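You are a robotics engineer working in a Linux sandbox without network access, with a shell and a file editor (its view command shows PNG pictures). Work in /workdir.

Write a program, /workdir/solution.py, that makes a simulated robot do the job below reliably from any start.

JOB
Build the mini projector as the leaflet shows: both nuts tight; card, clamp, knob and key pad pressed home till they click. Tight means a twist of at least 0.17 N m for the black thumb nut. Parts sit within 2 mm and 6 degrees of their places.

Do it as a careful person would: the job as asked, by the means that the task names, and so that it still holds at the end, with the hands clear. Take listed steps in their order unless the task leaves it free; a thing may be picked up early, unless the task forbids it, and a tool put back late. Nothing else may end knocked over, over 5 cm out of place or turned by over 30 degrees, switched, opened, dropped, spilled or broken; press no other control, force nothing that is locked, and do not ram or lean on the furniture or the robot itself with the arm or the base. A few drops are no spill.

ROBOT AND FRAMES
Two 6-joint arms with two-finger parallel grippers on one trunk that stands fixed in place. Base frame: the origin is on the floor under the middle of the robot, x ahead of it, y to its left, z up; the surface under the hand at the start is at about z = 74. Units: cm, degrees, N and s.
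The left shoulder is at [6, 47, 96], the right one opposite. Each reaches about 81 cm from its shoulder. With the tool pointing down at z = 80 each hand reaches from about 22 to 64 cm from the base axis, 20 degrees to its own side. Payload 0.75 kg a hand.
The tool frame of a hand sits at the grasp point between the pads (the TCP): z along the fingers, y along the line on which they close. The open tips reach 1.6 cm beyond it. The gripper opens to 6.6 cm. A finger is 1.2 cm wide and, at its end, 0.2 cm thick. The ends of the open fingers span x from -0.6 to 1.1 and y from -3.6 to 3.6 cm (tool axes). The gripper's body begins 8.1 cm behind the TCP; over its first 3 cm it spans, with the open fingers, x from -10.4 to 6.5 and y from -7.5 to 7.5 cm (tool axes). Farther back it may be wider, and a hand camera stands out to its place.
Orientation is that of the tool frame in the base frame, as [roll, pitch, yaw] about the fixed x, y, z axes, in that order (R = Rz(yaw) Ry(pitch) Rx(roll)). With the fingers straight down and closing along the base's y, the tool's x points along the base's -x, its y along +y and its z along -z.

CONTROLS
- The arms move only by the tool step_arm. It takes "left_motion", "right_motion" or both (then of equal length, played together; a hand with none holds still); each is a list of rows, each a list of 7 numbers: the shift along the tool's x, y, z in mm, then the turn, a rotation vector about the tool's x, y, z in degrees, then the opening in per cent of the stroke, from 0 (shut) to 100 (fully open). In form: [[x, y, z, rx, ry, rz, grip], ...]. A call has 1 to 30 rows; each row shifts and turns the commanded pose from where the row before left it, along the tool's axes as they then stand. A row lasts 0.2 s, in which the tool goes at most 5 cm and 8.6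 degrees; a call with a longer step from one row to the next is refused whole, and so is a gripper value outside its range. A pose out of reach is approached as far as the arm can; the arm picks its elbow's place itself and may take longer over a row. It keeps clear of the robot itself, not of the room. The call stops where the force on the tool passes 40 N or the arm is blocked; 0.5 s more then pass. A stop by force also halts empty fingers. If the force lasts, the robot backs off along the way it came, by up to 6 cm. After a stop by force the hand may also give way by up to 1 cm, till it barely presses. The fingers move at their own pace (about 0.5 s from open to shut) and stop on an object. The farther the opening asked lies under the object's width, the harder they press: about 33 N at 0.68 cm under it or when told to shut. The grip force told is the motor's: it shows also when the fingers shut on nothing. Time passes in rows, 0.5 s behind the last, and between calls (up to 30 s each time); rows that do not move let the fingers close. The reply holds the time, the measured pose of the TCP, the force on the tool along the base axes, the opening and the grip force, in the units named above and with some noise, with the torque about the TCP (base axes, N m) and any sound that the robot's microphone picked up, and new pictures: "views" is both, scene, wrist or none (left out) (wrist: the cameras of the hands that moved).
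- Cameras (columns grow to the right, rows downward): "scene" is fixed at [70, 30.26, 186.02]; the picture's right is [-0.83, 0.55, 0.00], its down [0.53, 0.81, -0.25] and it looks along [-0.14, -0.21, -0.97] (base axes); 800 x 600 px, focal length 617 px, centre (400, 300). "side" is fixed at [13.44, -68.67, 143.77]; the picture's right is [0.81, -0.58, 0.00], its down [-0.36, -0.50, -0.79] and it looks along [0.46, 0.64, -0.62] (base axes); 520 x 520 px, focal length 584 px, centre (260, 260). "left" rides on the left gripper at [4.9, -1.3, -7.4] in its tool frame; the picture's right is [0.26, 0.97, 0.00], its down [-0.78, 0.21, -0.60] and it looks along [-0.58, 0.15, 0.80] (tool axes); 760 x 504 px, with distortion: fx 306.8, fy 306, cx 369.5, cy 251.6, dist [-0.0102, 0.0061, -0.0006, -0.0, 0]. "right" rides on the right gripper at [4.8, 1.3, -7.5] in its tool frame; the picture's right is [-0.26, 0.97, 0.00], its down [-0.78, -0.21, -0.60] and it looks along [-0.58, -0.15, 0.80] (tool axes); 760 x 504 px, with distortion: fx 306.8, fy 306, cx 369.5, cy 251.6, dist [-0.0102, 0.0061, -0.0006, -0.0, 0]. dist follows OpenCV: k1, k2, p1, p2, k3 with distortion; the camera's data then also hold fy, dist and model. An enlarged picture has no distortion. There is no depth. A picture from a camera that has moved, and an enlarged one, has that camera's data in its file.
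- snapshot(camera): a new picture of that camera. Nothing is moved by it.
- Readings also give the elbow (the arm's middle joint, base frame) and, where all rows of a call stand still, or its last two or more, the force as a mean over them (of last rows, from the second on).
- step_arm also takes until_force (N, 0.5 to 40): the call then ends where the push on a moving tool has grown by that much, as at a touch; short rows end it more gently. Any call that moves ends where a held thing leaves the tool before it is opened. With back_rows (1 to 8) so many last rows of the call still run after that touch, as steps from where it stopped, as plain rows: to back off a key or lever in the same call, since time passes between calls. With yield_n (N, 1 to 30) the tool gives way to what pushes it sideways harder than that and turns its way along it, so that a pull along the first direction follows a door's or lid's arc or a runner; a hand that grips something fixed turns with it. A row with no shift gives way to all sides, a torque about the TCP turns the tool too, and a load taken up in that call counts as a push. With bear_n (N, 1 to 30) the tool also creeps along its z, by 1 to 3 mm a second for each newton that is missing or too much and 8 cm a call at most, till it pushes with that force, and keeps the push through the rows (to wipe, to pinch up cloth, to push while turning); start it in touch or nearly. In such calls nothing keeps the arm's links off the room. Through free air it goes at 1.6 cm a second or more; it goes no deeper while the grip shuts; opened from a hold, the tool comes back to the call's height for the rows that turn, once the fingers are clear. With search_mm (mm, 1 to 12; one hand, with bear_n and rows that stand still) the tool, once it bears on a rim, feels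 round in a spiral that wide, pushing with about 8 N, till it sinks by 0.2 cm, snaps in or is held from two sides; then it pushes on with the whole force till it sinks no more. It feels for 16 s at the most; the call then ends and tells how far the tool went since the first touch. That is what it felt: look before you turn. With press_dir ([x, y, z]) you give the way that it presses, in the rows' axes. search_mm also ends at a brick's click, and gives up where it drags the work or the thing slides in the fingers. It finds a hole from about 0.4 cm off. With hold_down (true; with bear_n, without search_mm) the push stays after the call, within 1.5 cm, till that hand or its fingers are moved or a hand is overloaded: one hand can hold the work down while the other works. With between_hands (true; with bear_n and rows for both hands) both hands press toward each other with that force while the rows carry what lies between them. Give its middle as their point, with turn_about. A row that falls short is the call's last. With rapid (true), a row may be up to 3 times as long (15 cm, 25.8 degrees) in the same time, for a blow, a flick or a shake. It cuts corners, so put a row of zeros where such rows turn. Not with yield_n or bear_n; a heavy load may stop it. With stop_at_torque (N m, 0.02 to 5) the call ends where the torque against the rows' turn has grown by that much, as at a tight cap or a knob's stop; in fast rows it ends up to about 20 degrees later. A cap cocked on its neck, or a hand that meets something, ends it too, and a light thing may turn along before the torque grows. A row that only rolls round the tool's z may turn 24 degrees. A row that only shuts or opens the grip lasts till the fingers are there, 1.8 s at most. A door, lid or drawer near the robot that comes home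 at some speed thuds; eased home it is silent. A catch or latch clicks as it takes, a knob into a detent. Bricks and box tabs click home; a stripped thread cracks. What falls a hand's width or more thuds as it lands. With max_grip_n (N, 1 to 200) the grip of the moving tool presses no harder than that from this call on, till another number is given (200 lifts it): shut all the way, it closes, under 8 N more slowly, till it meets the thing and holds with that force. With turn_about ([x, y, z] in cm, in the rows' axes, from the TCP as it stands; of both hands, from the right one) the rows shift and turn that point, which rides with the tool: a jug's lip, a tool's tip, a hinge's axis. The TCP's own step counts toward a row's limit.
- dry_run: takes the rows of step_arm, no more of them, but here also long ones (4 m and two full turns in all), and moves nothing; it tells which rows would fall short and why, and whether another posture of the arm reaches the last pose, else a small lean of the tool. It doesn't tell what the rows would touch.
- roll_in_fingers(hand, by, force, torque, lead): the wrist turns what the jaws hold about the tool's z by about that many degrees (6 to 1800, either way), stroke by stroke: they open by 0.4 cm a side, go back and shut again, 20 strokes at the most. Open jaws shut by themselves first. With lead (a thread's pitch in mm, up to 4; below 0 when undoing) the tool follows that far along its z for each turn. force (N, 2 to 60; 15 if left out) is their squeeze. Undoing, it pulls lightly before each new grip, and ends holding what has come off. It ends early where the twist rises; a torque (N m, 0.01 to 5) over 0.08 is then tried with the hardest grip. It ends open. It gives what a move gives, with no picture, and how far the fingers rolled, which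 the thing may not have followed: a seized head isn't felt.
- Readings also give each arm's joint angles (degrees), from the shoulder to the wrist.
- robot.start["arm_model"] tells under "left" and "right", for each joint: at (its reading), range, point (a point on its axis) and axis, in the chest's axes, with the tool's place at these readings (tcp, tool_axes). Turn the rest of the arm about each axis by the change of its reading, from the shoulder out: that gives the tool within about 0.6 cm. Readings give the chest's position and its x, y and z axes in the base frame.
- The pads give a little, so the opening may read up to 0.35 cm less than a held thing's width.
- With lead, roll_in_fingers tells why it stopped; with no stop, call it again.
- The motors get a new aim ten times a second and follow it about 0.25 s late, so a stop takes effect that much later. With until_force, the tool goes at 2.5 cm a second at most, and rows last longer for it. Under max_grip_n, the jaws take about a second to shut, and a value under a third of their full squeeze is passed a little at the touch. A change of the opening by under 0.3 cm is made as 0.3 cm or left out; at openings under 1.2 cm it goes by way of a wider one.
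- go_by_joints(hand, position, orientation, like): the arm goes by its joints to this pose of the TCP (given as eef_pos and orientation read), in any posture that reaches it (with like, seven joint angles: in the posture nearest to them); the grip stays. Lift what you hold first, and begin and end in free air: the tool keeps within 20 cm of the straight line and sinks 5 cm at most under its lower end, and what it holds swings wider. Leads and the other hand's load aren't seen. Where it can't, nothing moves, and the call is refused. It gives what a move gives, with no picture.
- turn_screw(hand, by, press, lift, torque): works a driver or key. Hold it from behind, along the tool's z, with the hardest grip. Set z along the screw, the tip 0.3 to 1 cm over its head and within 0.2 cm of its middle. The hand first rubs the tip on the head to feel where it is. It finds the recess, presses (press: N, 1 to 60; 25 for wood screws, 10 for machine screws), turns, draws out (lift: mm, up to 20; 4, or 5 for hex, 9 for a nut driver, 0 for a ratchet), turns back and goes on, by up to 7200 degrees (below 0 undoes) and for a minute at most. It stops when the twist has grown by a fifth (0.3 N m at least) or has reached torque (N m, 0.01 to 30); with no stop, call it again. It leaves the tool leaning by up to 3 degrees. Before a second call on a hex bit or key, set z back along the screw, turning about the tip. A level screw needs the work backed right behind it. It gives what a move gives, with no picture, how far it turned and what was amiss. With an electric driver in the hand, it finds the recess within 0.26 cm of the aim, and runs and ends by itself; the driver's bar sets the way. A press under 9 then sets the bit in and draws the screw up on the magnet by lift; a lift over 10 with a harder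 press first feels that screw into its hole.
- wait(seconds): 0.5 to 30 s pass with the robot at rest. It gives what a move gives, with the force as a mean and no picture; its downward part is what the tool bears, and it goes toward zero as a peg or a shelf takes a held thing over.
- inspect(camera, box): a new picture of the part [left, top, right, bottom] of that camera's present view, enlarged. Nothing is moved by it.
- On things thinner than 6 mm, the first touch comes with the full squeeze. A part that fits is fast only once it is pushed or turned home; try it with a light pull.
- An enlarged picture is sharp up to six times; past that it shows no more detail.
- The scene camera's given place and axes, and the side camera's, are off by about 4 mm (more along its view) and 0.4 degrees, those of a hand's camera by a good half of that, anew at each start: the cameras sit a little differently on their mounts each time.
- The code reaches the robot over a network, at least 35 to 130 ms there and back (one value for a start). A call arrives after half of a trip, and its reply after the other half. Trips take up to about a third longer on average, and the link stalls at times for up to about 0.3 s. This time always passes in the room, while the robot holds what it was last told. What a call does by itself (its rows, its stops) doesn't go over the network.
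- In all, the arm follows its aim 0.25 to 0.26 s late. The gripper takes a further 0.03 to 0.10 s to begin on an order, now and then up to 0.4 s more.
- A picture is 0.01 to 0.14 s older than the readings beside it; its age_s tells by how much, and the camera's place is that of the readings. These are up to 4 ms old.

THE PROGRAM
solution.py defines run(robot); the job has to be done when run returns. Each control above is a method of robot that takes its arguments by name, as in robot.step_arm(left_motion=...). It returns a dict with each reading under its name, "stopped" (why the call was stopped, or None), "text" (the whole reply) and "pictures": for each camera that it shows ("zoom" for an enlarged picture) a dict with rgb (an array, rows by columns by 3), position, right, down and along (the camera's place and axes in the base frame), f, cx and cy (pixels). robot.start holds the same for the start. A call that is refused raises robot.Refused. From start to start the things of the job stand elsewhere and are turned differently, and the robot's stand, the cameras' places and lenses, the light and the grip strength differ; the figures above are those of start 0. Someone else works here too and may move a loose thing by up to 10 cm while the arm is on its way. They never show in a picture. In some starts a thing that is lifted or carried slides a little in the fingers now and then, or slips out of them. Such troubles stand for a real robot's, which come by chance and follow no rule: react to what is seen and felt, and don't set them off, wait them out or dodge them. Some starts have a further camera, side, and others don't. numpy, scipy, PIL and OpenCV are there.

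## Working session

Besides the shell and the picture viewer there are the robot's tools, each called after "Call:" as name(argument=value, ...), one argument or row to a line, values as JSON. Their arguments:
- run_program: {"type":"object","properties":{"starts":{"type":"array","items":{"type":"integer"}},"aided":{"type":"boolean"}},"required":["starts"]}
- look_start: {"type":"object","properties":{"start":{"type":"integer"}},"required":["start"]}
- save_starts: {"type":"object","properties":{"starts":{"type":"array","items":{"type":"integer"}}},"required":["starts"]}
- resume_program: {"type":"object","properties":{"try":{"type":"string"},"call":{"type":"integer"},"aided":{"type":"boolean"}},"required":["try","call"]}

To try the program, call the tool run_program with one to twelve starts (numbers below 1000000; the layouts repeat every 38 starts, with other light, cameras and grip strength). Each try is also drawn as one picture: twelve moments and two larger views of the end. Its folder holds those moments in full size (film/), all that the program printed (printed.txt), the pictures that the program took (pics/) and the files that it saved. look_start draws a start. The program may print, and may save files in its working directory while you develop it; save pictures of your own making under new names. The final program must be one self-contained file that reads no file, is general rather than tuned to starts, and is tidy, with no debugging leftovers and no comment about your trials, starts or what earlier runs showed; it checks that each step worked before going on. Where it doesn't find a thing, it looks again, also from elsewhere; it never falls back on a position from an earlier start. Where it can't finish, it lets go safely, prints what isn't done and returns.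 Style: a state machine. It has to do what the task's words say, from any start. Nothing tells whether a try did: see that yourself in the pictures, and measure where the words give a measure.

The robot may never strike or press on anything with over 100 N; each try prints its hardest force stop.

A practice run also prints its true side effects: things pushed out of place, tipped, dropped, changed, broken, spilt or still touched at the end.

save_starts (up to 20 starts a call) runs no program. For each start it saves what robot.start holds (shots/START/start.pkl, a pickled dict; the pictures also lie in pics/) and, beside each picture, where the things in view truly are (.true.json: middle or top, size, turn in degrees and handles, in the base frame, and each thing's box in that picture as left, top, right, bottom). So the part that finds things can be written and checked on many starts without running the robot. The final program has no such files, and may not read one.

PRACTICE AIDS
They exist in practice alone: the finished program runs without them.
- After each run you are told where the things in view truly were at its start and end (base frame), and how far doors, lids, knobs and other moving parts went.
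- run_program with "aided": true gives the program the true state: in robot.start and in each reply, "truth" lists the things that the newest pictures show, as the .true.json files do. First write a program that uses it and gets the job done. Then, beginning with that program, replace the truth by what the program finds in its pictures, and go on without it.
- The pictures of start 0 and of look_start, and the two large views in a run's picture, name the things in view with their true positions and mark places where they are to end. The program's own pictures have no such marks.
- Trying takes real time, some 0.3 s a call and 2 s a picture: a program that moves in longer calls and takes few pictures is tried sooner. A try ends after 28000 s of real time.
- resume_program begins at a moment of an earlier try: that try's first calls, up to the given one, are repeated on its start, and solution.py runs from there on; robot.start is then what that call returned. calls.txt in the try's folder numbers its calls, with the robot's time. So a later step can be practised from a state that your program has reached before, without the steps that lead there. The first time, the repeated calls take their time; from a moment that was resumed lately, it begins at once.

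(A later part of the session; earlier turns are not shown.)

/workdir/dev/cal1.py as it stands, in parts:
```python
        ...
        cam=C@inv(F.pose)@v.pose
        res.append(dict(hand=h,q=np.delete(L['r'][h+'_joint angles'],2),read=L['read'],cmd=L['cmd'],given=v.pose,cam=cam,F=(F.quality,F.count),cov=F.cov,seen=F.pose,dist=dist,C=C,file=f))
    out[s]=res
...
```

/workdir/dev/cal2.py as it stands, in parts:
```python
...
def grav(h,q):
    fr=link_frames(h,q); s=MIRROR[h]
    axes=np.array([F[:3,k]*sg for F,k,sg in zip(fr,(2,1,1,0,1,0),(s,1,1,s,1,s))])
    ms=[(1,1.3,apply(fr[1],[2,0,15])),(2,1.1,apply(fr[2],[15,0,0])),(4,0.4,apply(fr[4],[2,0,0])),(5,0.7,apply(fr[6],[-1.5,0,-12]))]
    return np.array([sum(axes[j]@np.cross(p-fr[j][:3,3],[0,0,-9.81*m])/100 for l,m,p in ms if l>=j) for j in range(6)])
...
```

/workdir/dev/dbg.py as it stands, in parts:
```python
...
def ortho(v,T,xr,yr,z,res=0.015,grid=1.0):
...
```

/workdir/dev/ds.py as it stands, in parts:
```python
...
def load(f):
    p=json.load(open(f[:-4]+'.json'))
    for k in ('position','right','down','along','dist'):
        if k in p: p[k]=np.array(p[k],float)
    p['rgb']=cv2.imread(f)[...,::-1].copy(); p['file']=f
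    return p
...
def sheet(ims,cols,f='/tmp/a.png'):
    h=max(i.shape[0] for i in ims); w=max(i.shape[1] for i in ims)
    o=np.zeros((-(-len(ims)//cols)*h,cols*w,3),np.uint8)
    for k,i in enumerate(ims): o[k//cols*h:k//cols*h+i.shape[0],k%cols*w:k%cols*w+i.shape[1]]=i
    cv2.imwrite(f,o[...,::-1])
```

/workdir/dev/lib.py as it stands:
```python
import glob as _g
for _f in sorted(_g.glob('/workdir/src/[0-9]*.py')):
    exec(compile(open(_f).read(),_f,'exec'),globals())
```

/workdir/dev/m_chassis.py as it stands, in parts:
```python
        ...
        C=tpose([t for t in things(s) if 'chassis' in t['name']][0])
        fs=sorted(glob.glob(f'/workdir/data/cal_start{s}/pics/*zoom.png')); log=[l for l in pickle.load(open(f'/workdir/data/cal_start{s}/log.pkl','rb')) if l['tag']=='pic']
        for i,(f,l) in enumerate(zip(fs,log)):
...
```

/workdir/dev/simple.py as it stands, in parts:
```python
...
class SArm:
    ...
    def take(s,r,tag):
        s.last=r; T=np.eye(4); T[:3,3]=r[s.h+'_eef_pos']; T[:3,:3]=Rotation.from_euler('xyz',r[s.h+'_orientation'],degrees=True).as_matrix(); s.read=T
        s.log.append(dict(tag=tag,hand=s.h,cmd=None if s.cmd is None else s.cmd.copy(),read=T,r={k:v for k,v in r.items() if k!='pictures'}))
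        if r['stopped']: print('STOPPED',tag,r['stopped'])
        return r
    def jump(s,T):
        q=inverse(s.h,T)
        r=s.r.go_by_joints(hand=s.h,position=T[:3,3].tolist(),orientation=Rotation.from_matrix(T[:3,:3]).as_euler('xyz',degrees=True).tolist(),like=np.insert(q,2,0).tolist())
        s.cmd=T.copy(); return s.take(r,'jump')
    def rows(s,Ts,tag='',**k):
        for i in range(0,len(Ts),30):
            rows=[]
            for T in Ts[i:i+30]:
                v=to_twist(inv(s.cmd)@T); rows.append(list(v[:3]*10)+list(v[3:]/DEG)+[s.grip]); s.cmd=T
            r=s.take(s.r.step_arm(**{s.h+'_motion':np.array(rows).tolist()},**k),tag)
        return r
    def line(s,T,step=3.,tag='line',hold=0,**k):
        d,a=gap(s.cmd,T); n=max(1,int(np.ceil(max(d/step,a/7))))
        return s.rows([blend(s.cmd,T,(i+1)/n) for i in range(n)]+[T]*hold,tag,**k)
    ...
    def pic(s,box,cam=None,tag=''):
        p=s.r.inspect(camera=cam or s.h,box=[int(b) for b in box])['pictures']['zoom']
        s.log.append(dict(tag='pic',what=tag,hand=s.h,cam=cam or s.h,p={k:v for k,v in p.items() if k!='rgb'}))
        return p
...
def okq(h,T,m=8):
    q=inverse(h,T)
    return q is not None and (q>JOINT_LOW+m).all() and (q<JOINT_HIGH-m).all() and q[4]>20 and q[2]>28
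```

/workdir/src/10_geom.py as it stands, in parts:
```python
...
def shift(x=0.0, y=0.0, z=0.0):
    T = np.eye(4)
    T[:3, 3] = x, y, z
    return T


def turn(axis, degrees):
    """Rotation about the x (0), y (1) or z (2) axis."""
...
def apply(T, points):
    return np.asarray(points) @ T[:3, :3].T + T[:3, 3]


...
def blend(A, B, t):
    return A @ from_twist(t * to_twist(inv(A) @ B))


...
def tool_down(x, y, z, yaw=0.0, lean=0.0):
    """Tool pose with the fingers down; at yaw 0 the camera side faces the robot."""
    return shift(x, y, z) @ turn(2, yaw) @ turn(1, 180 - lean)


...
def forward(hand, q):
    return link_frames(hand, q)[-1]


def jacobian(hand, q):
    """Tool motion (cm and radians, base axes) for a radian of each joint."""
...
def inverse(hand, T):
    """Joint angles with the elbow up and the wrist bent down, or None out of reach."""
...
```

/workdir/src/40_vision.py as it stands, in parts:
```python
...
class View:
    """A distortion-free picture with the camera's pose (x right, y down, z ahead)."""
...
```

```bash
cd /workdir/dev; export OMP_NUM_THREADS=1 OPENBLAS_NUM_THREADS=1; cat > cal3.py <<'E'
from cal2 import *
ims=[]
for s in (1,22,23):
    log=pickle.load(open(f'/workdir/data/cal_start{s}/log.pkl','rb'))
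    for h in HANDS:
        L=[e for e in log if e['tag']!='pic' and e['hand']==h and e['cmd'] is not None]
        X=[]
        for a,b in zip(L,L[1:]):
            qa,qb=inverse(h,a['cmd']),inverse(h,b['cmd']); q=np.delete(b['r'][h+'_joint angles'],2)
            if qa is None or qb is None: continue
            ql=inverse(h,blend(a['cmd'],b['cmd'],0.8)) if b['tag']=='line' else qa
            if ql is None: continue
            X.append((qb-q,(qb-ql),grav(h,q),b['tag']=='line' and b['cmd'][2,3]<92.9))
        lag,mv,g,hold=map(np.array,zip(*X))
        o=[]
        for j in range(6):
            m=np.abs(mv[:,j])>1.0
            A=np.c_[np.sign(mv[m,j]),g[m,j],np.ones(m.sum())]
            x=np.linalg.solve(A.T@A+np.diag([0,1e-2,0])+1e-9*np.eye(3),A.T@lag[m,j]); o.append('%5.2f %5.2f %5.2f (%.2f)'%(*x,(lag[m,j]-A@x).std()))
        print(s,h[0],' | '.join(o))
        if s==22:
            for j in range(6):
                im=np.full((250,250,3),255,np.uint8); gs=max(0.3,np.abs(g[:,j]).max())
                cv2.line(im,(0,125),(250,125),(200,200,200));cv2.line(im,(125,0),(125,250),(200,200,200))
                for l,m_,gg,hd in zip(lag[:,j],mv[:,j],g[:,j],hold):
                    cv2.circle(im,(int(125+120*gg/gs),int(125-l*80)),2,(255,0,0) if m_>1 else (0,0,255) if m_<-1 else (0,180,0),-1 if hd else 1)
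                cv2.putText(im,'J%d g%.1f'%(j+1,gs),(3,12),0,.4,(0,0,0)); ims.append(im)
sheet(ims,6)
E
python cal3.py
```

```text
1 l  0.34  0.00 -0.09 (0.17) |  0.69 -0.11 -0.00 (0.24) |  0.65 -0.26  0.75 (0.31) |  0.17 -0.98  0.01 (0.15) |  0.15 -0.56 -0.05 (0.22) |  0.57 -1.91 -0.02 (0.22)
1 r  0.15  0.00  0.05 (0.17) |  0.81 -0.14  0.36 (0.23) |  0.81 -0.90  3.77 (0.40) |  0.21 -0.93 -0.10 (0.16) |  0.37  0.18 -0.05 (0.22) |  0.43 -0.44  0.12 (0.25)
22 l  0.18  0.00 -0.02 (0.18) |  0.81 -0.14  0.31 (0.17) |  0.60  0.52 -3.34 (0.27) |  0.16 -0.31 -0.05 (0.14) |  0.14 -1.03  0.22 (0.20) |  0.31 -1.11  0.04 (0.22)
22 r  0.19  0.00 -0.11 (0.12) |  0.73 -0.15  0.40 (0.17) |  0.59  0.39 -2.39 (0.24) |  0.19 -0.91  0.03 (0.14) |  0.15 -1.07 -0.02 (0.20) |  0.47 -0.50  0.00 (0.15)
23 l  0.30  0.00 -0.05 (0.18) |  0.72 -0.13  0.27 (0.29) |  0.51 -0.45  1.38 (0.43) |  0.20 -0.72  0.00 (0.12) |  0.15 -0.53  0.11 (0.24) |  0.42 -1.98  0.03 (0.26)
23 r  0.25  0.00  0.01 (0.19) |  0.77 -0.10 -0.20 (0.26) |  0.56  0.60 -3.48 (0.50) |  0.29 -0.66  0.03 (0.16) |  0.17 -0.57  0.12 (0.33) |  0.45 -1.36  0.07 (0.23)
```

View /tmp/a.png

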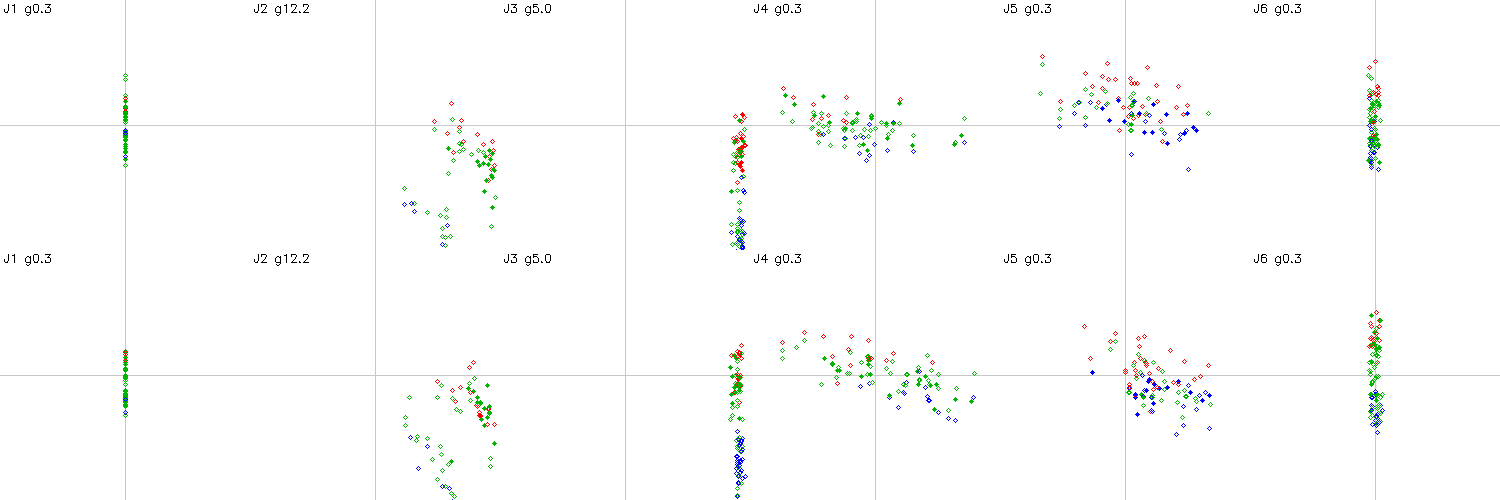

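```bash
cd /workdir
cat > dev/collect3.py <<'E'
import sys; sys.path.insert(0,'/workdir/dev')
from simple import *
def run(robot):
    log=[]; rng=np.random.default_rng(1)
    A={h:SArm(robot,h,log) for h in HANDS}
    A['right'].jump(tool_down(20,-68,108,-50))
    a=A['left']; T0=tool_down(42,18,90,-20); a.jump(T0); q0=inverse('left',T0)
    def go(q,tag,hold=0): a.rows([forward('left',q)]*(1+hold),tag)
    def wait(t,tag): a.take(robot.wait(seconds=t),tag)
    for t in (.5,.5,1,2,4,8): wait(t,'creep0')
    for d in list(np.arange(0,2.5,.1))+list(np.arange(2.5,-2.5,-.1))+list(np.arange(-2.5,0.01,.1)): go(q0+d,'stair')
    for d in (2,0,-2,0,1,0,.5,0):
        go(q0+d,'step')
        for t in (.5,.5,1,2,4): wait(t,'creep')
    q=q0.copy()
    for i in range(60):
        q=q0+rng.normal(0,.8,6); go(q,'rand')
    for amp in (1.5,1,.6):
        for rep in range(3):
            go(q0+rng.normal(0,1.5,6),'away')
            a.rows([forward('left',q0+amp*k) for k in (1,-.8,.6,-.45,.3,-.2,.1,0)],'dither')
    # pictures of the right gripper from the left camera, and of the own fingers
    b=A['right']; a.jump(tool_down(36,22,100,-90)@turn(1,0))
    for g in (100,76,50,30,10,0):
        a.grip=g; a.rows([a.cmd]*3,'grip'); a.pic([0,0,760,504],tag='own'); 
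    a.grip=100; a.rows([a.cmd]*3,'grip')
    a.jump(shift(34,17,104)@turn(2,-90)@turn(1,180-55))
    for yaw,z in ((0,99),(45,99),(90,99),(135,99),(180,99),(-90,99),(-45,99)):
        T=tool_down(34,-8,z,yaw)
        if not okq('right',T,2): continue
        try: b.jump(T)
        except robot.Refused as e: print(e); continue
        a.pic([190,60,570,312],tag='other'); a.pic([0,0,760,504],tag='otherfull')
    pickle.dump(log,open('log.pkl','wb'))
E
cp dev/collect3.py solution.py
```

```text
(no output)
```

Call:
run_program(
  starts=[0,3],
)

```text
start 0: the program crashed; ended at 243 s after 219 calls; force stops 0; side effects: none; picture: runs/009_start0/film.png
truly, at the start (base frame, cm): projector chassis middle [43.1, 10.3, 77.5], turned -88.0 degrees; finned lamp block middle [39.1, 45.8, 76.2], turned 37.0 degrees; reflector funnel middle [41.0, 38.9, 76.2], turned 87.0 degrees; grooved lens plate middle [53.0, 46.0, 76.8], turned -90.0 degrees; orange heat filter middle [53.0, 38.0, 76.8], turned -90.0 degrees; blue picture panel middle [53.0, 50.0, 76.8], turned -90.0 degrees; grooved lens plate middle [53.0, 34.0, 76.8], turned -90.0 degrees; green framed mirror middle [53.0, 42.0, 76.8], turned -90.0 degrees; cooling fan middle [68.6, 35.2, 76.0], turned -115.0 degrees; green main board middle [56.5, 22.0, 75.0], turned -63.0 degrees; speaker middle [61.6, 50.3, 75.1], turned 159.0 degrees; projector lens middle [31.6, -11.0, 75.8], turned -60.0 degrees; white projector cover middle [65.0, -24.5, 77.4], turned 35.0 degrees; red driver card middle [28.4, 28.3, 75.8], turned -84.0 degrees; yellow lens clamp middle [38.2, -22.7, 74.6], turned 59.0 degrees; black thumb nut middle [27.4, -19.7, 74.6], turned 54.0 degrees
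truly, at the end (base frame, cm): projector chassis middle [43.1, 10.3, 77.5], turned -88.0 degrees; finned lamp block middle [39.1, 45.8, 76.2], turned 37.0 degrees; reflector funnel middle [41.0, 38.9, 76.2], turned 87.0 degrees; grooved lens plate middle [53.0, 46.0, 76.8], turned -90.0 degrees; orange heat filter middle [53.0, 38.0, 76.8], turned -90.0 degrees; blue picture panel middle [53.0, 50.0, 76.8], turned -90.0 degrees; grooved lens plate middle [53.0, 34.0, 76.8], turned -90.0 degrees; green framed mirror middle [53.0, 42.0, 76.8], turned -90.0 degrees; cooling fan middle [68.6, 35.2, 76.0], turned -115.0 degrees; green main board middle [56.5, 22.0, 75.0], turned -63.0 degrees; speaker middle [61.6, 50.3, 75.1], turned 159.0 degrees; projector lens middle [31.6, -11.0, 75.8], turned -60.0 degrees; white projector cover middle [65.0, -24.5, 77.4], turned 35.0 degrees; red driver card middle [28.4, 28.3, 75.8], turned -84.0 degrees; yellow lens clamp middle [38.2, -22.7, 74.6], turned 59.0 degrees; black thumb nut middle [27.4, -19.7, 74.6], turned 54.0 degrees
Traceback (most recent call last):
  File "solution.py", line 21, in run
    a.rows([forward('left',q0+amp*k) for k in (1,-.8,.6,-.45,.3,-.2,.1,0)],'dither')
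    ~~~~~~^^^^^^^^^^^^^^^^^^^^^^^^^^^^^^^^^^^^^^^^^^^^^^^^^^^^^^^^^^^^^^^^^^^^^^^^^^
  File "/workdir/dev/simple.py", line 20, in rows
    r=s.take(s.r.step_arm(**{s.h+'_motion':np.array(rows).tolist()},**k),tag)
             ~~~~~~~~~~~~^^^^^^^^^^^^^^^^^^^^^^^^^^^^^^^^^^^^^^^^^^^^^^^
Refused: row 2 steps farther than a row can; nothing moved

start 3: the program crashed; ended at 240 s after 219 calls; force stops 0; side effects: none; picture: runs/009_start3/film.png
truly, at the start (base frame, cm): projector chassis middle [40.0, 13.0, 77.5], turned -90.0 degrees; finned lamp block middle [30.2, 39.0, 76.2], turned 110.0 degrees; reflector funnel middle [51.9, 22.8, 76.2], turned -88.0 degrees; grooved lens plate middle [47.2, 46.4, 76.8], turned -90.0 degrees; orange heat filter middle [47.1, 38.4, 76.8], turned -90.0 degrees; blue picture panel middle [47.2, 50.4, 76.8], turned -90.0 degrees; grooved lens plate middle [47.1, 34.4, 76.8], turned -90.0 degrees; green framed mirror middle [47.1, 42.4, 76.8], turned -90.0 degrees; cooling fan middle [55.9, 45.1, 76.0], turned -89.0 degrees; green main board middle [31.3, 30.4, 75.0], turned 98.0 degrees; speaker middle [28.3, 18.0, 75.1], turned -9.0 degrees; projector lens middle [52.9, 12.0, 75.8], turned -76.0 degrees; white projector cover middle [47.3, -21.4, 77.4], turned 151.0 degrees; red driver card middle [24.7, 30.6, 75.8], turned -110.0 degrees; yellow lens clamp middle [25.0, 9.2, 74.6], turned -76.0 degrees; black thumb nut middle [50.9, -2.2, 74.6], turned -64.0 degrees
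truly, at the end (base frame, cm): projector chassis middle [40.0, 13.0, 77.5], turned -90.0 degrees; finned lamp block middle [30.2, 39.0, 76.2], turned 110.0 degrees; reflector funnel middle [51.9, 22.8, 76.2], turned -88.0 degrees; grooved lens plate middle [47.2, 46.4, 76.8], turned -90.0 degrees; orange heat filter middle [47.1, 38.4, 76.8], turned -90.0 degrees; blue picture panel middle [47.2, 50.4, 76.8], turned -90.0 degrees; grooved lens plate middle [47.1, 34.4, 76.8], turned -90.0 degrees; green framed mirror middle [47.1, 42.4, 76.8], turned -90.0 degrees; cooling fan middle [55.9, 45.1, 76.0], turned -89.0 degrees; green main board middle [31.3, 30.4, 75.0], turned 98.0 degrees; speaker middle [28.3, 18.0, 75.1], turned -9.0 degrees; projector lens middle [52.9, 12.0, 75.8], turned -76.0 degrees; white projector cover middle [47.3, -21.4, 77.4], turned 151.0 degrees; red driver card middle [24.7, 30.6, 75.8], turned -110.0 degrees; yellow lens clamp middle [25.0, 9.2, 74.6], turned -76.0 degrees; black thumb nut middle [50.9, -2.2, 74.6], turned -64.0 degrees
Traceback (most recent call last):
  File "solution.py", line 21, in run
    a.rows([forward('left',q0+amp*k) for k in (1,-.8,.6,-.45,.3,-.2,.1,0)],'dither')
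    ~~~~~~^^^^^^^^^^^^^^^^^^^^^^^^^^^^^^^^^^^^^^^^^^^^^^^^^^^^^^^^^^^^^^^^^^^^^^^^^^
  File "/workdir/dev/simple.py", line 20, in rows
    r=s.take(s.r.step_arm(**{s.h+'_motion':np.array(rows).tolist()},**k),tag)
             ~~~~~~~~~~~~^^^^^^^^^^^^^^^^^^^^^^^^^^^^^^^^^^^^^^^^^^^^^^^
Refused: row 2 steps farther than a row can; nothing moved
```

```bash
cd /workdir; python - <<'E'
s=open('dev/collect3.py').read()
s=s.replace("for amp in (1.5,1,.6):","for amp in (1.0,.6):").replace("rng.normal(0,1.5,6),'away'","rng.uniform(-1,1,6),'away'").replace("def run(robot):\n    log=[];","log=[]\ndef run(robot):\n    try: run1(robot)\n    finally: pickle.dump(log,open('log.pkl','wb'))\ndef run1(robot):\n   ")
s=s.replace("def go(q,tag,hold=0): a.rows([forward('left',q)]*(1+hold),tag)","def go(q,tag,hold=0): a.line(forward('left',q),4.5,tag,hold)")
open('dev/collect3.py','w').write(s)
E
cp dev/collect3.py solution.py
```

```text
(no output)
```

Call:
run_program(
  starts=[0],
  aided=true,
)

```text
start 0: the program ran to its end; ended at 289 s after 265 calls; force stops 0; side effects: none; picture: runs/010_start0/film.png
truly, at the start (base frame, cm): projector chassis middle [43.1, 10.3, 77.5], turned -88.0 degrees; finned lamp block middle [39.1, 45.8, 76.2], turned 37.0 degrees; reflector funnel middle [41.0, 38.9, 76.2], turned 87.0 degrees; grooved lens plate middle [53.0, 46.0, 76.8], turned -90.0 degrees; orange heat filter middle [53.0, 38.0, 76.8], turned -90.0 degrees; blue picture panel middle [53.0, 50.0, 76.8], turned -90.0 degrees; grooved lens plate middle [53.0, 34.0, 76.8], turned -90.0 degrees; green framed mirror middle [53.0, 42.0, 76.8], turned -90.0 degrees; cooling fan middle [68.6, 35.2, 76.0], turned -115.0 degrees; green main board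 middle [56.5, 22.0, 75.0], turned -63.0 degrees; speaker middle [61.6, 50.3, 75.1], turned 159.0 degrees; projector lens middle [31.6, -11.0, 75.8], turned -60.0 degrees; white projector cover middle [65.0, -24.5, 77.4], turned 35.0 degrees; red driver card middle [28.4, 28.3, 75.8], turned -84.0 degrees; yellow lens clamp middle [38.2, -22.7, 74.6], turned 59.0 degrees; black thumb nut middle [27.4, -19.7, 74.6], turned 54.0 degrees
truly, at the end (base frame, cm): projector chassis middle [43.1, 10.3, 77.5], turned -88.0 degrees; finned lamp block middle [39.1, 45.8, 76.2], turned 37.0 degrees; reflector funnel middle [41.0, 38.9, 76.2], turned 87.0 degrees; grooved lens plate middle [53.0, 46.0, 76.8], turned -90.0 degrees; orange heat filter middle [53.0, 38.0, 76.8], turned -90.0 degrees; blue picture panel middle [53.0, 50.0, 76.8], turned -90.0 degrees; grooved lens plate middle [53.0, 34.0, 76.8], turned -90.0 degrees; green framed mirror middle [53.0, 42.0, 76.8], turned -90.0 degrees; cooling fan middle [68.6, 35.2, 76.0], turned -115.0 degrees; green main board middle [56.5, 22.0, 75.0], turned -63.0 degrees; speaker middle [61.6, 50.3, 75.1], turned 159.0 degrees; projector lens middle [31.6, -11.0, 75.8], turned -60.0 degrees; white projector cover middle [65.0, -24.5, 77.4], turned 35.0 degrees; red driver card middle [28.4, 28.3, 75.8], turned -84.0 degrees; yellow lens clamp middle [38.2, -22.7, 74.6], turned 59.0 degrees; black thumb nut middle [27.4, -19.7, 74.6], turned 54.0 degrees
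```

```bash
cd /workdir; ls runs/010_start0 runs/010_start0/pics | head -50; cp -r runs/010_start0 data/grip_start0; cd dev;  export OMP_NUM_THREADS=1; cat > cal4.py <<'E'
from dbg import *
log=pickle.load(open('/workdir/data/grip_start0/log.pkl','rb'))
L=[e for e in log if e['tag']!='pic' and e['hand']=='left' and e['cmd'] is not None]
q0=inverse('left',L[0]['cmd']); print(q0)
L=[e for e in L if e['tag'] in('jump','creep0','stair','step','creep','rand','away','dither')][:-1]
qc=np.array([inverse('left',e['cmd'])-q0 for e in L]); qr=np.array([inverse('left',e['read'])-q0 for e in L]); qj=np.array([np.delete(e['r']['left_joint angles'],2)-q0 for e in L])
print(np.abs(qr-qj).max(0))
ims=[]
for j in range(6):
    im=np.full((190,1400,3),255,np.uint8)
    for y in range(-3,4): cv2.line(im,(0,95-y*27),(1400,95-y*27),(225,225,225))
    for k in range(len(L)):
        cv2.circle(im,(5+k*6,int(95-qc[k,j]*27)),1,(255,0,0),-1); cv2.circle(im,(5+k*6,int(95-qr[k,j]*27)),2,(0,0,255),-1)
    ims.append(im)
sheet(ims,1)
for e,a,b in list(zip(L,qc,qr))[:8]+list(zip(L,qc,qr))[108:135]: print(e['tag'],e['r']['clock'],a[0].round(1),(a-b).round(2),e['r']['left_contact_force'])
for e,a,b in zip(L,qc,qr):
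    if e['tag']=='dither': print((a-b).round(2))
E
python cal4.py
```

```text
runs/010_start0:
calls.txt
film
film.png
log.pkl
pics
printed.txt
solution.py

runs/010_start0/pics:
000_left.json
000_left.png
000_right.json
000_right.png
000_scene.json
000_scene.png
000_side.json
000_side.png
265_zoom.json
265_zoom.png
267_zoom.json
267_zoom.png
269_zoom.json
269_zoom.png
271_zoom.json
271_zoom.png
274_zoom.json
274_zoom.png
276_zoom.json
276_zoom.png
280_zoom.json
280_zoom.png
281_zoom.json
281_zoom.png
283_zoom.json
283_zoom.png
284_zoom.json
284_zoom.png
286_zoom.json
286_zoom.png
287_zoom.json
287_zoom.png
289_zoom.json
289_zoom.png
290_zoom.json
290_zoom.png
292_zoom.json
292_zoom.png
293_zoom.json
293_zoom.png
[38.853 25.229 85.524 -0.    69.247 18.853]
[0.09  0.104 0.175 0.122 0.187 0.177]
jump 4.3 0.0 [-0.13 -0.44  0.02 -0.08 -0.41 -0.2 ] [0.2, 0.0, 0.8]
creep0 5.3 0.0 [-0.12 -0.53 -0.02 -0.08 -0.27 -0.19] [-1.3, -0.1, 0.6]
creep0 6.4 0.0 [-0.11 -0.54 -0.06 -0.08 -0.23 -0.18] [0.3, -1.2, 0.5]
creep0 7.9 0.0 [-0.08 -0.58 -0.05 -0.11 -0.29 -0.14] [-0.6, 0.0, 0.1]
creep0 10.5 0.0 [-0.08 -0.59 -0.13 -0.11 -0.19 -0.04] [-0.4, 0.1, 1.4]
creep0 15.1 0.0 [-0.04 -0.63 -0.22 -0.14 -0.17  0.01] [-0.3, 0.6, 0.8]
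creep0 23.6 0.0 [-0.07 -0.69 -0.24 -0.08 -0.21 -0.04] [-0.6, 0.2, 0.2]
stair 24.4 0.0 [-0.06 -0.68 -0.27 -0.08 -0.18 -0.03] [-1.5, -0.1, 0.8]
step 103.5 2.0 [ 0.07 -0.41 -0.1   0.21  0.18  0.39] [0.5, 0.2, 1.2]
creep 104.6 2.0 [ 0.07 -0.52 -0.06  0.17 -0.05  0.2 ] [-0.5, 0.8, -0.5]
creep 105.6 2.0 [ 0.06 -0.53 -0.1   0.17 -0.01  0.2 ] [-1.2, -0.2, 0.1]
creep 107.2 2.0 [ 0.08 -0.58 -0.06  0.14 -0.09  0.23] [-0.8, 0.7, 1.0]
creep 109.7 2.0 [ 0.08 -0.53 -0.21  0.14  0.01  0.23] [-0.7, 0.7, 1.3]
creep 114.3 2.0 [ 0.08 -0.58 -0.24  0.1  -0.01  0.25] [0.0, 0.3, 0.6]
step 115.2 0.0 [-0.19 -1.91 -0.71 -0.18 -0.29 -0.3 ] [0.4, -0.9, -0.4]
creep 116.2 0.0 [-0.18 -1.8  -0.7  -0.03 -0.03 -0.25] [1.3, -1.1, -1.3]
creep 117.3 0.0 [-0.18 -1.81 -0.64 -0.03 -0.07 -0.25] [1.0, -0.9, -1.1]
creep 118.8 0.0 [-0.19 -1.77 -0.58  0.   -0.08 -0.28] [1.8, -1.5, -1.3]
creep 121.4 0.0 [-0.16 -1.76 -0.49 -0.1  -0.15 -0.21] [1.3, -0.1, -1.1]
creep 126.0 0.0 [-0.17 -1.68 -0.51 -0.03 -0.03 -0.25] [0.6, -0.8, -1.2]
step 126.7 -2.0 [-0.16 -1.92 -0.94 -0.28 -0.29 -0.5 ] [0.0, 0.1, -0.7]
creep 127.8 -2.0 [-0.18 -1.83 -0.97 -0.03  0.1  -0.42] [0.8, -0.1, -0.7]
creep 128.8 -2.0 [-0.19 -1.76 -1.02  0.01  0.18 -0.44] [0.3, -1.2, -1.1]
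creep 130.4 -2.0 [-0.19 -1.72 -0.96  0.01  0.09 -0.44] [1.5, -0.7, 0.0]
creep 133.0 -2.0 [-0.15 -1.65 -0.98 -0.07  0.16 -0.37] [0.9, -0.6, -0.6]
creep 137.6 -2.0 [-0.17 -1.57 -0.9  -0.01  0.19 -0.41] [0.1, -0.4, -0.1]
step 138.3 0.0 [-0.03 -0.3  -0.51  0.27  0.62  0.08] [0.3, 0.0, 0.9]
creep 139.4 0.0 [-0.06 -0.34 -0.62  0.3   0.55  0.03] [0.1, -0.1, 0.7]
creep 140.5 0.0 [-0.07 -0.32 -0.71  0.3   0.61  0.02] [0.8, 0.3, 0.3]
creep 142.0 0.0 [-0.07 -0.37 -0.68  0.27  0.54  0.03] [0.3, 0.6, 1.5]
creep 144.8 0.0 [-0.09 -0.39 -0.76  0.23  0.54  0.03] [0.4, -0.2, -0.2]
creep 149.4 0.0 [-0.1  -0.48 -0.75  0.3   0.5  -0.11] [-0.1, 0.9, 0.3]
step 150.2 1.0 [ 0.08 -0.47 -0.19  0.25  0.29 -0.03] [-0.1, -0.2, -0.7]
creep 151.2 1.0 [ 0.01 -0.52 -0.2   0.31  0.23 -0.11] [0.3, -0.1, 0.5]
creep 152.3 1.0 [ 0.01 -0.49 -0.28  0.31  0.28 -0.12] [0.0, -0.5, 0.1]
[-0.01 -1.64 -0.22  0.06 -0.17  0.08]
[-0.08 -1.59 -0.1  -0.01  0.11 -0.07]
[-0.17 -1.69 -0.06  0.05 -0.28 -0.18]
[ 0.08 -1.62 -0.03  0.16 -0.09  0.13]
[-0.09 -1.59 -0.09 -0.08 -0.09 -0.05]
[-0.21 -1.59 -0.04  0.11 -0.2  -0.34]
```

View /tmp/a.png

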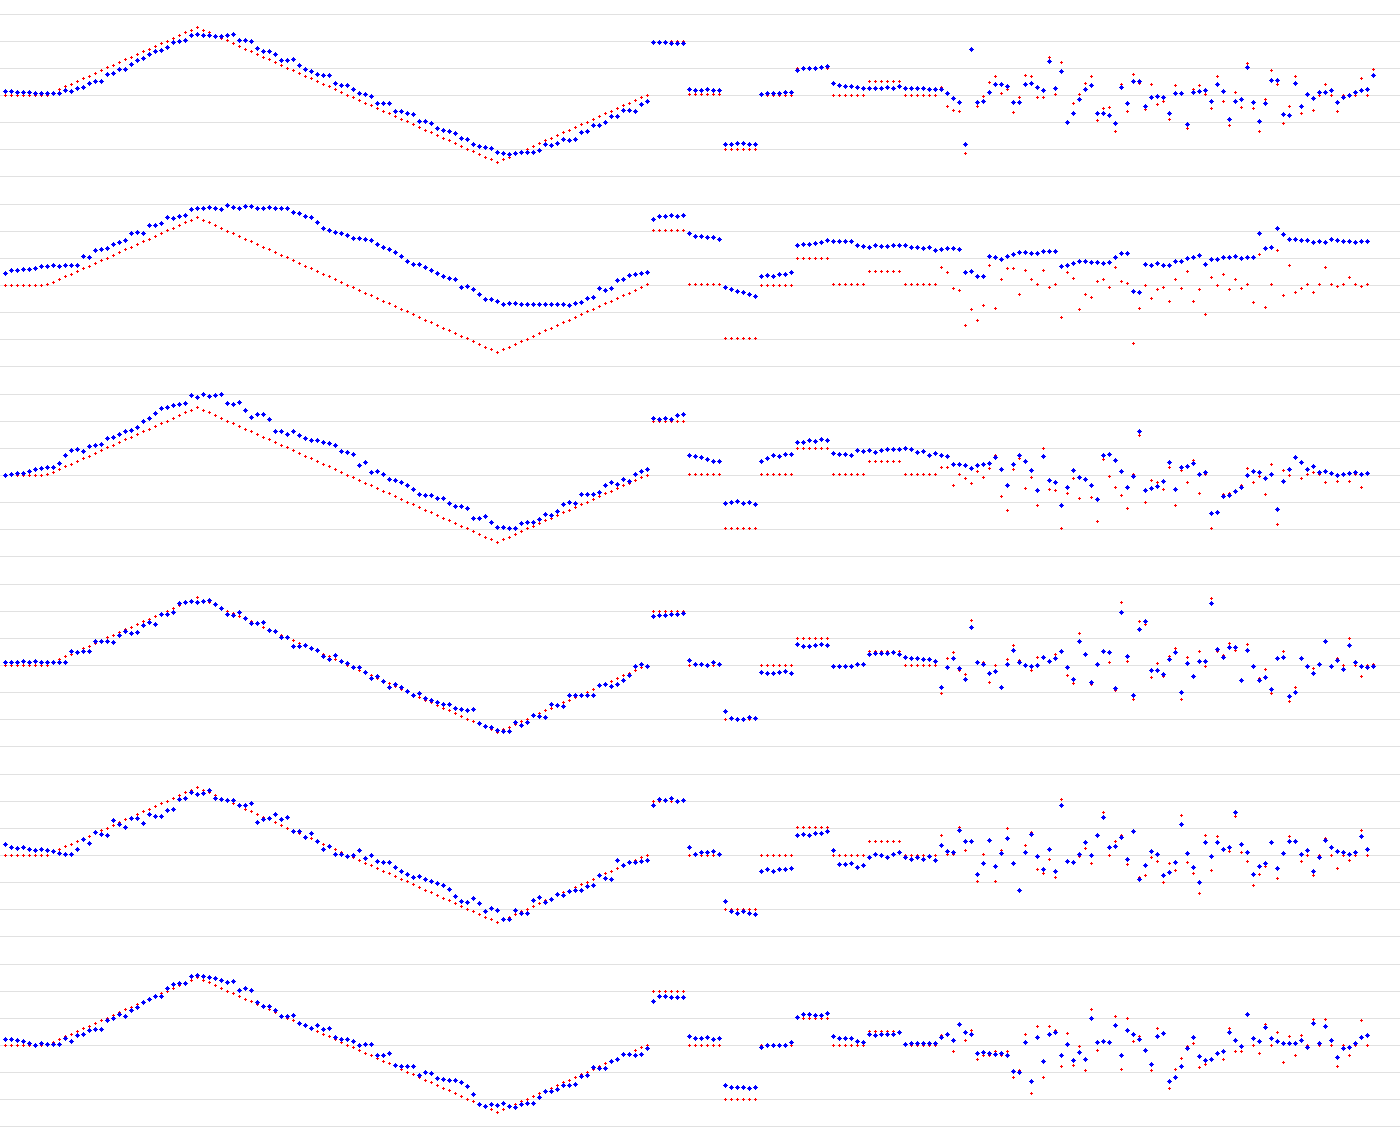

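```bash
cd /workdir/dev;  export OMP_NUM_THREADS=1; cat >> cal4.py <<'E'
from scipy.optimize import least_squares
J=jacobian('left',q0)*DEG
tags=np.array([e['tag'] for e in L])
for which in ('stair','rand'):
    I=np.flatnonzero(tags==which)[1:]
    def pred(p): return np.clip(qr[I-1],qc[I]-p[:6]-p[6:],qc[I]-p[:6]+p[6:])
    p=least_squares(lambda p:(pred(p)-qr[I]).ravel(),np.r_[0,-1,-.5,0,0,0,.2,.6,.3,.1,.1,.2]).x
    r=qr[I]-pred(p); print(which,p.round(2),'rms',r.std(0).round(2),'cart',((r@J.T)*[10,10,10,57,57,57]).std(0).round(2)); print(np.corrcoef(r.T).round(1))
I=np.flatnonzero(tags=='stair')
print(((qr-qc)[I[10:24]]@J.T*[10,10,10,57,57,57]).round(1))
fs=sorted(glob.glob('/workdir/data/grip_start0/pics/*zoom.png'))
sheet([gam(load(f)['rgb'],0.5) for f in [fs[0],fs[4]]+fs[6::2][:4]],2)
E
python cal4.py | tail -28
```

```text
stair [-0.01 -1.16 -0.47  0.03 -0.06 -0.07  0.29  0.75  0.22  0.08  0.22  0.2 ] rms [0.06 0.08 0.11 0.11 0.16 0.11] cart [0.56 0.48 0.6  0.13 0.16 0.1 ]
[[ 1.  -0.   0.1 -0.4 -0.1  0.6]
 [-0.   1.  -0.5  0.   0.5  0.2]
 [ 0.1 -0.5  1.  -0.1 -0.5  0.1]
 [-0.4  0.  -0.1  1.   0.2 -0.2]
 [-0.1  0.5 -0.5  0.2  1.  -0.1]
 [ 0.6  0.2  0.1 -0.2 -0.1  1. ]]
rand [-0.01 -1.29 -0.36  0.04 -0.09 -0.04  0.27  0.73  0.37  0.14  0.16  0.3 ] rms [0.1  0.11 0.18 0.13 0.18 0.14] cart [0.64 0.75 0.87 0.15 0.16 0.15]
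[[ 1.   0.4 -0.1 -0.6 -0.   0.4]
 [ 0.4  1.  -0.5 -0.2  0.4  0.3]
 [-0.1 -0.5  1.  -0.  -0.6 -0.2]
 [-0.6 -0.2 -0.   1.   0.  -0.3]
 [-0.   0.4 -0.6  0.   1.  -0. ]
 [ 0.4  0.3 -0.2 -0.3 -0.   1. ]]
[[ 0.5  2.8 -4.6  0.4  0.3  0.1]
 [-0.1  4.1 -4.8  0.7  0.5  0.1]
 [ 0.2  2.9 -4.5  0.5  0.4  0.1]
 [ 1.2  3.2 -4.3  0.3  0.2  0.1]
 [ 0.4  3.3 -5.4  0.6  0.4  0.1]
 [ 0.7  2.8 -4.8  0.5  0.2  0. ]
 [ 1.   2.4 -4.2  0.2  0.1  0.2]
 [-0.2  2.7 -5.8  0.5  0.4  0.1]
 [ 0.3  2.9 -5.5  0.5  0.2  0.1]
 [-0.1  2.9 -5.8  0.3  0.4  0.1]
 [-0.   3.  -6.3  0.5  0.4  0.3]
 [-0.   2.3 -5.3  0.4  0.2  0.3]
 [-0.8  2.4 -4.9  0.3  0.5  0.3]
 [ 0.3  2.7 -4.   0.3  0.3  0.3]]
```

View /tmp/a.png

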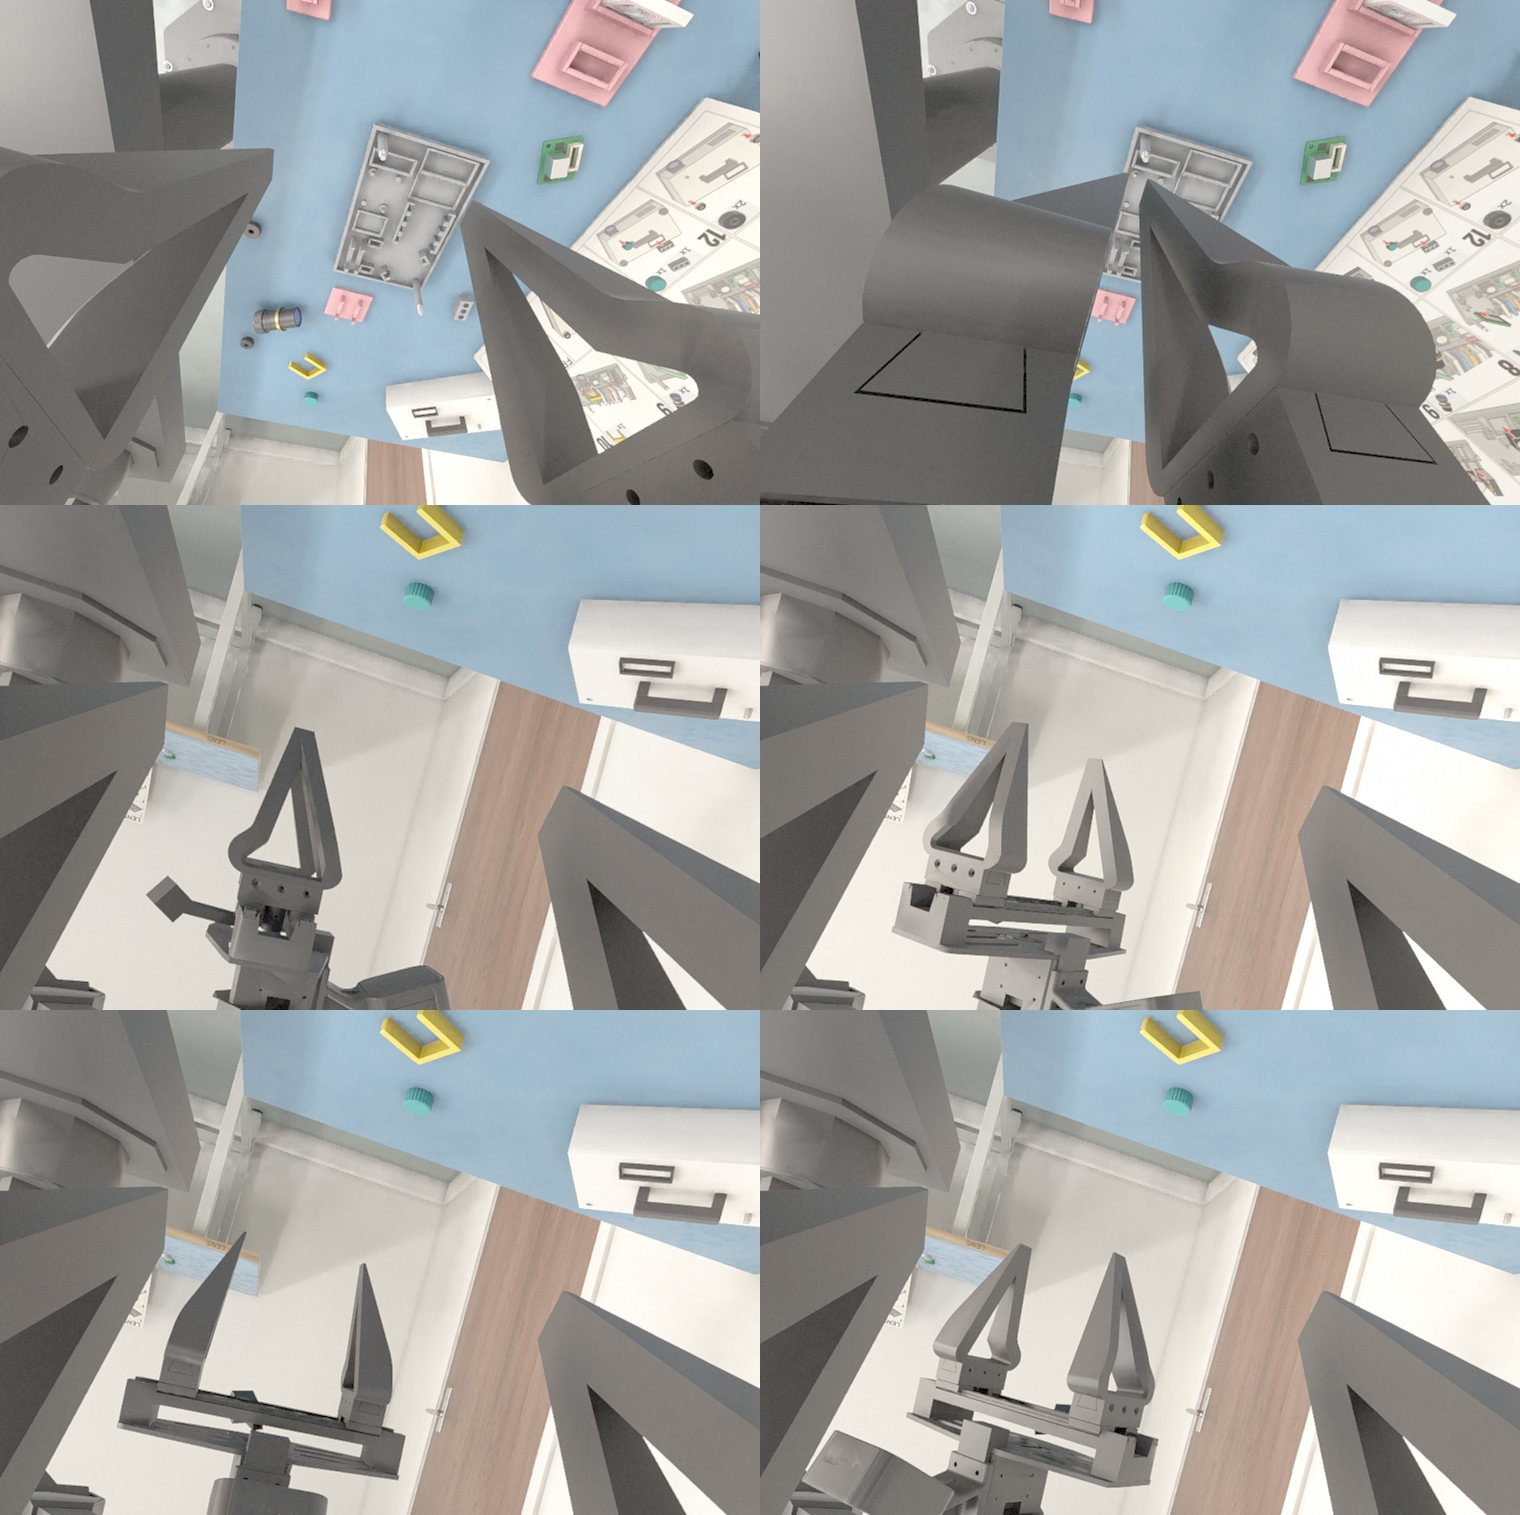

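```bash
cd /workdir
cd dev; cat > /tmp/t.py <<'E'
import sys; sys.path.insert(0,'/workdir/dev')
from dbg import *
log=pickle.load(open('/workdir/data/grip_start0/log.pkl','rb'))
fs=sorted(glob.glob('/workdir/data/grip_start0/pics/*zoom.png'))
k=0; last={}; ims=[]
for e in log:
    if e['tag']!='pic': last[e['hand']]=e; continue
    f=fs[k]; k+=1
    v=View(load(f))
    if e['what']=='otherfull':
        T=last['right']['read']; c=apply(inv(T),v.pose[:3,3]); print(c)
        if abs(c[1])>2.5*abs(c[0]): ims.append(ortho(v,T@shift(0,np.sign(c[1])*3.3)@turn(0,90),(-13,9),(-22,4),0,0.035))
        if abs(c[0])>2.5*abs(c[1]): ims.append(ortho(v,T@turn(2,90)@turn(0,90),(-10,10),(-22,4),0,0.035))
sheet(ims,2)
E
python /tmp/t.py
```

```text
[ 1.144 33.912 -6.112]
[-22.76   25.176  -6.08 ]
[-33.893   1.721  -6.087]
[-25.23  -22.676  -6.102]
[ -1.691 -33.817  -5.884]
[33.81  -1.056 -5.897]
[25.233 22.569 -5.921]
```

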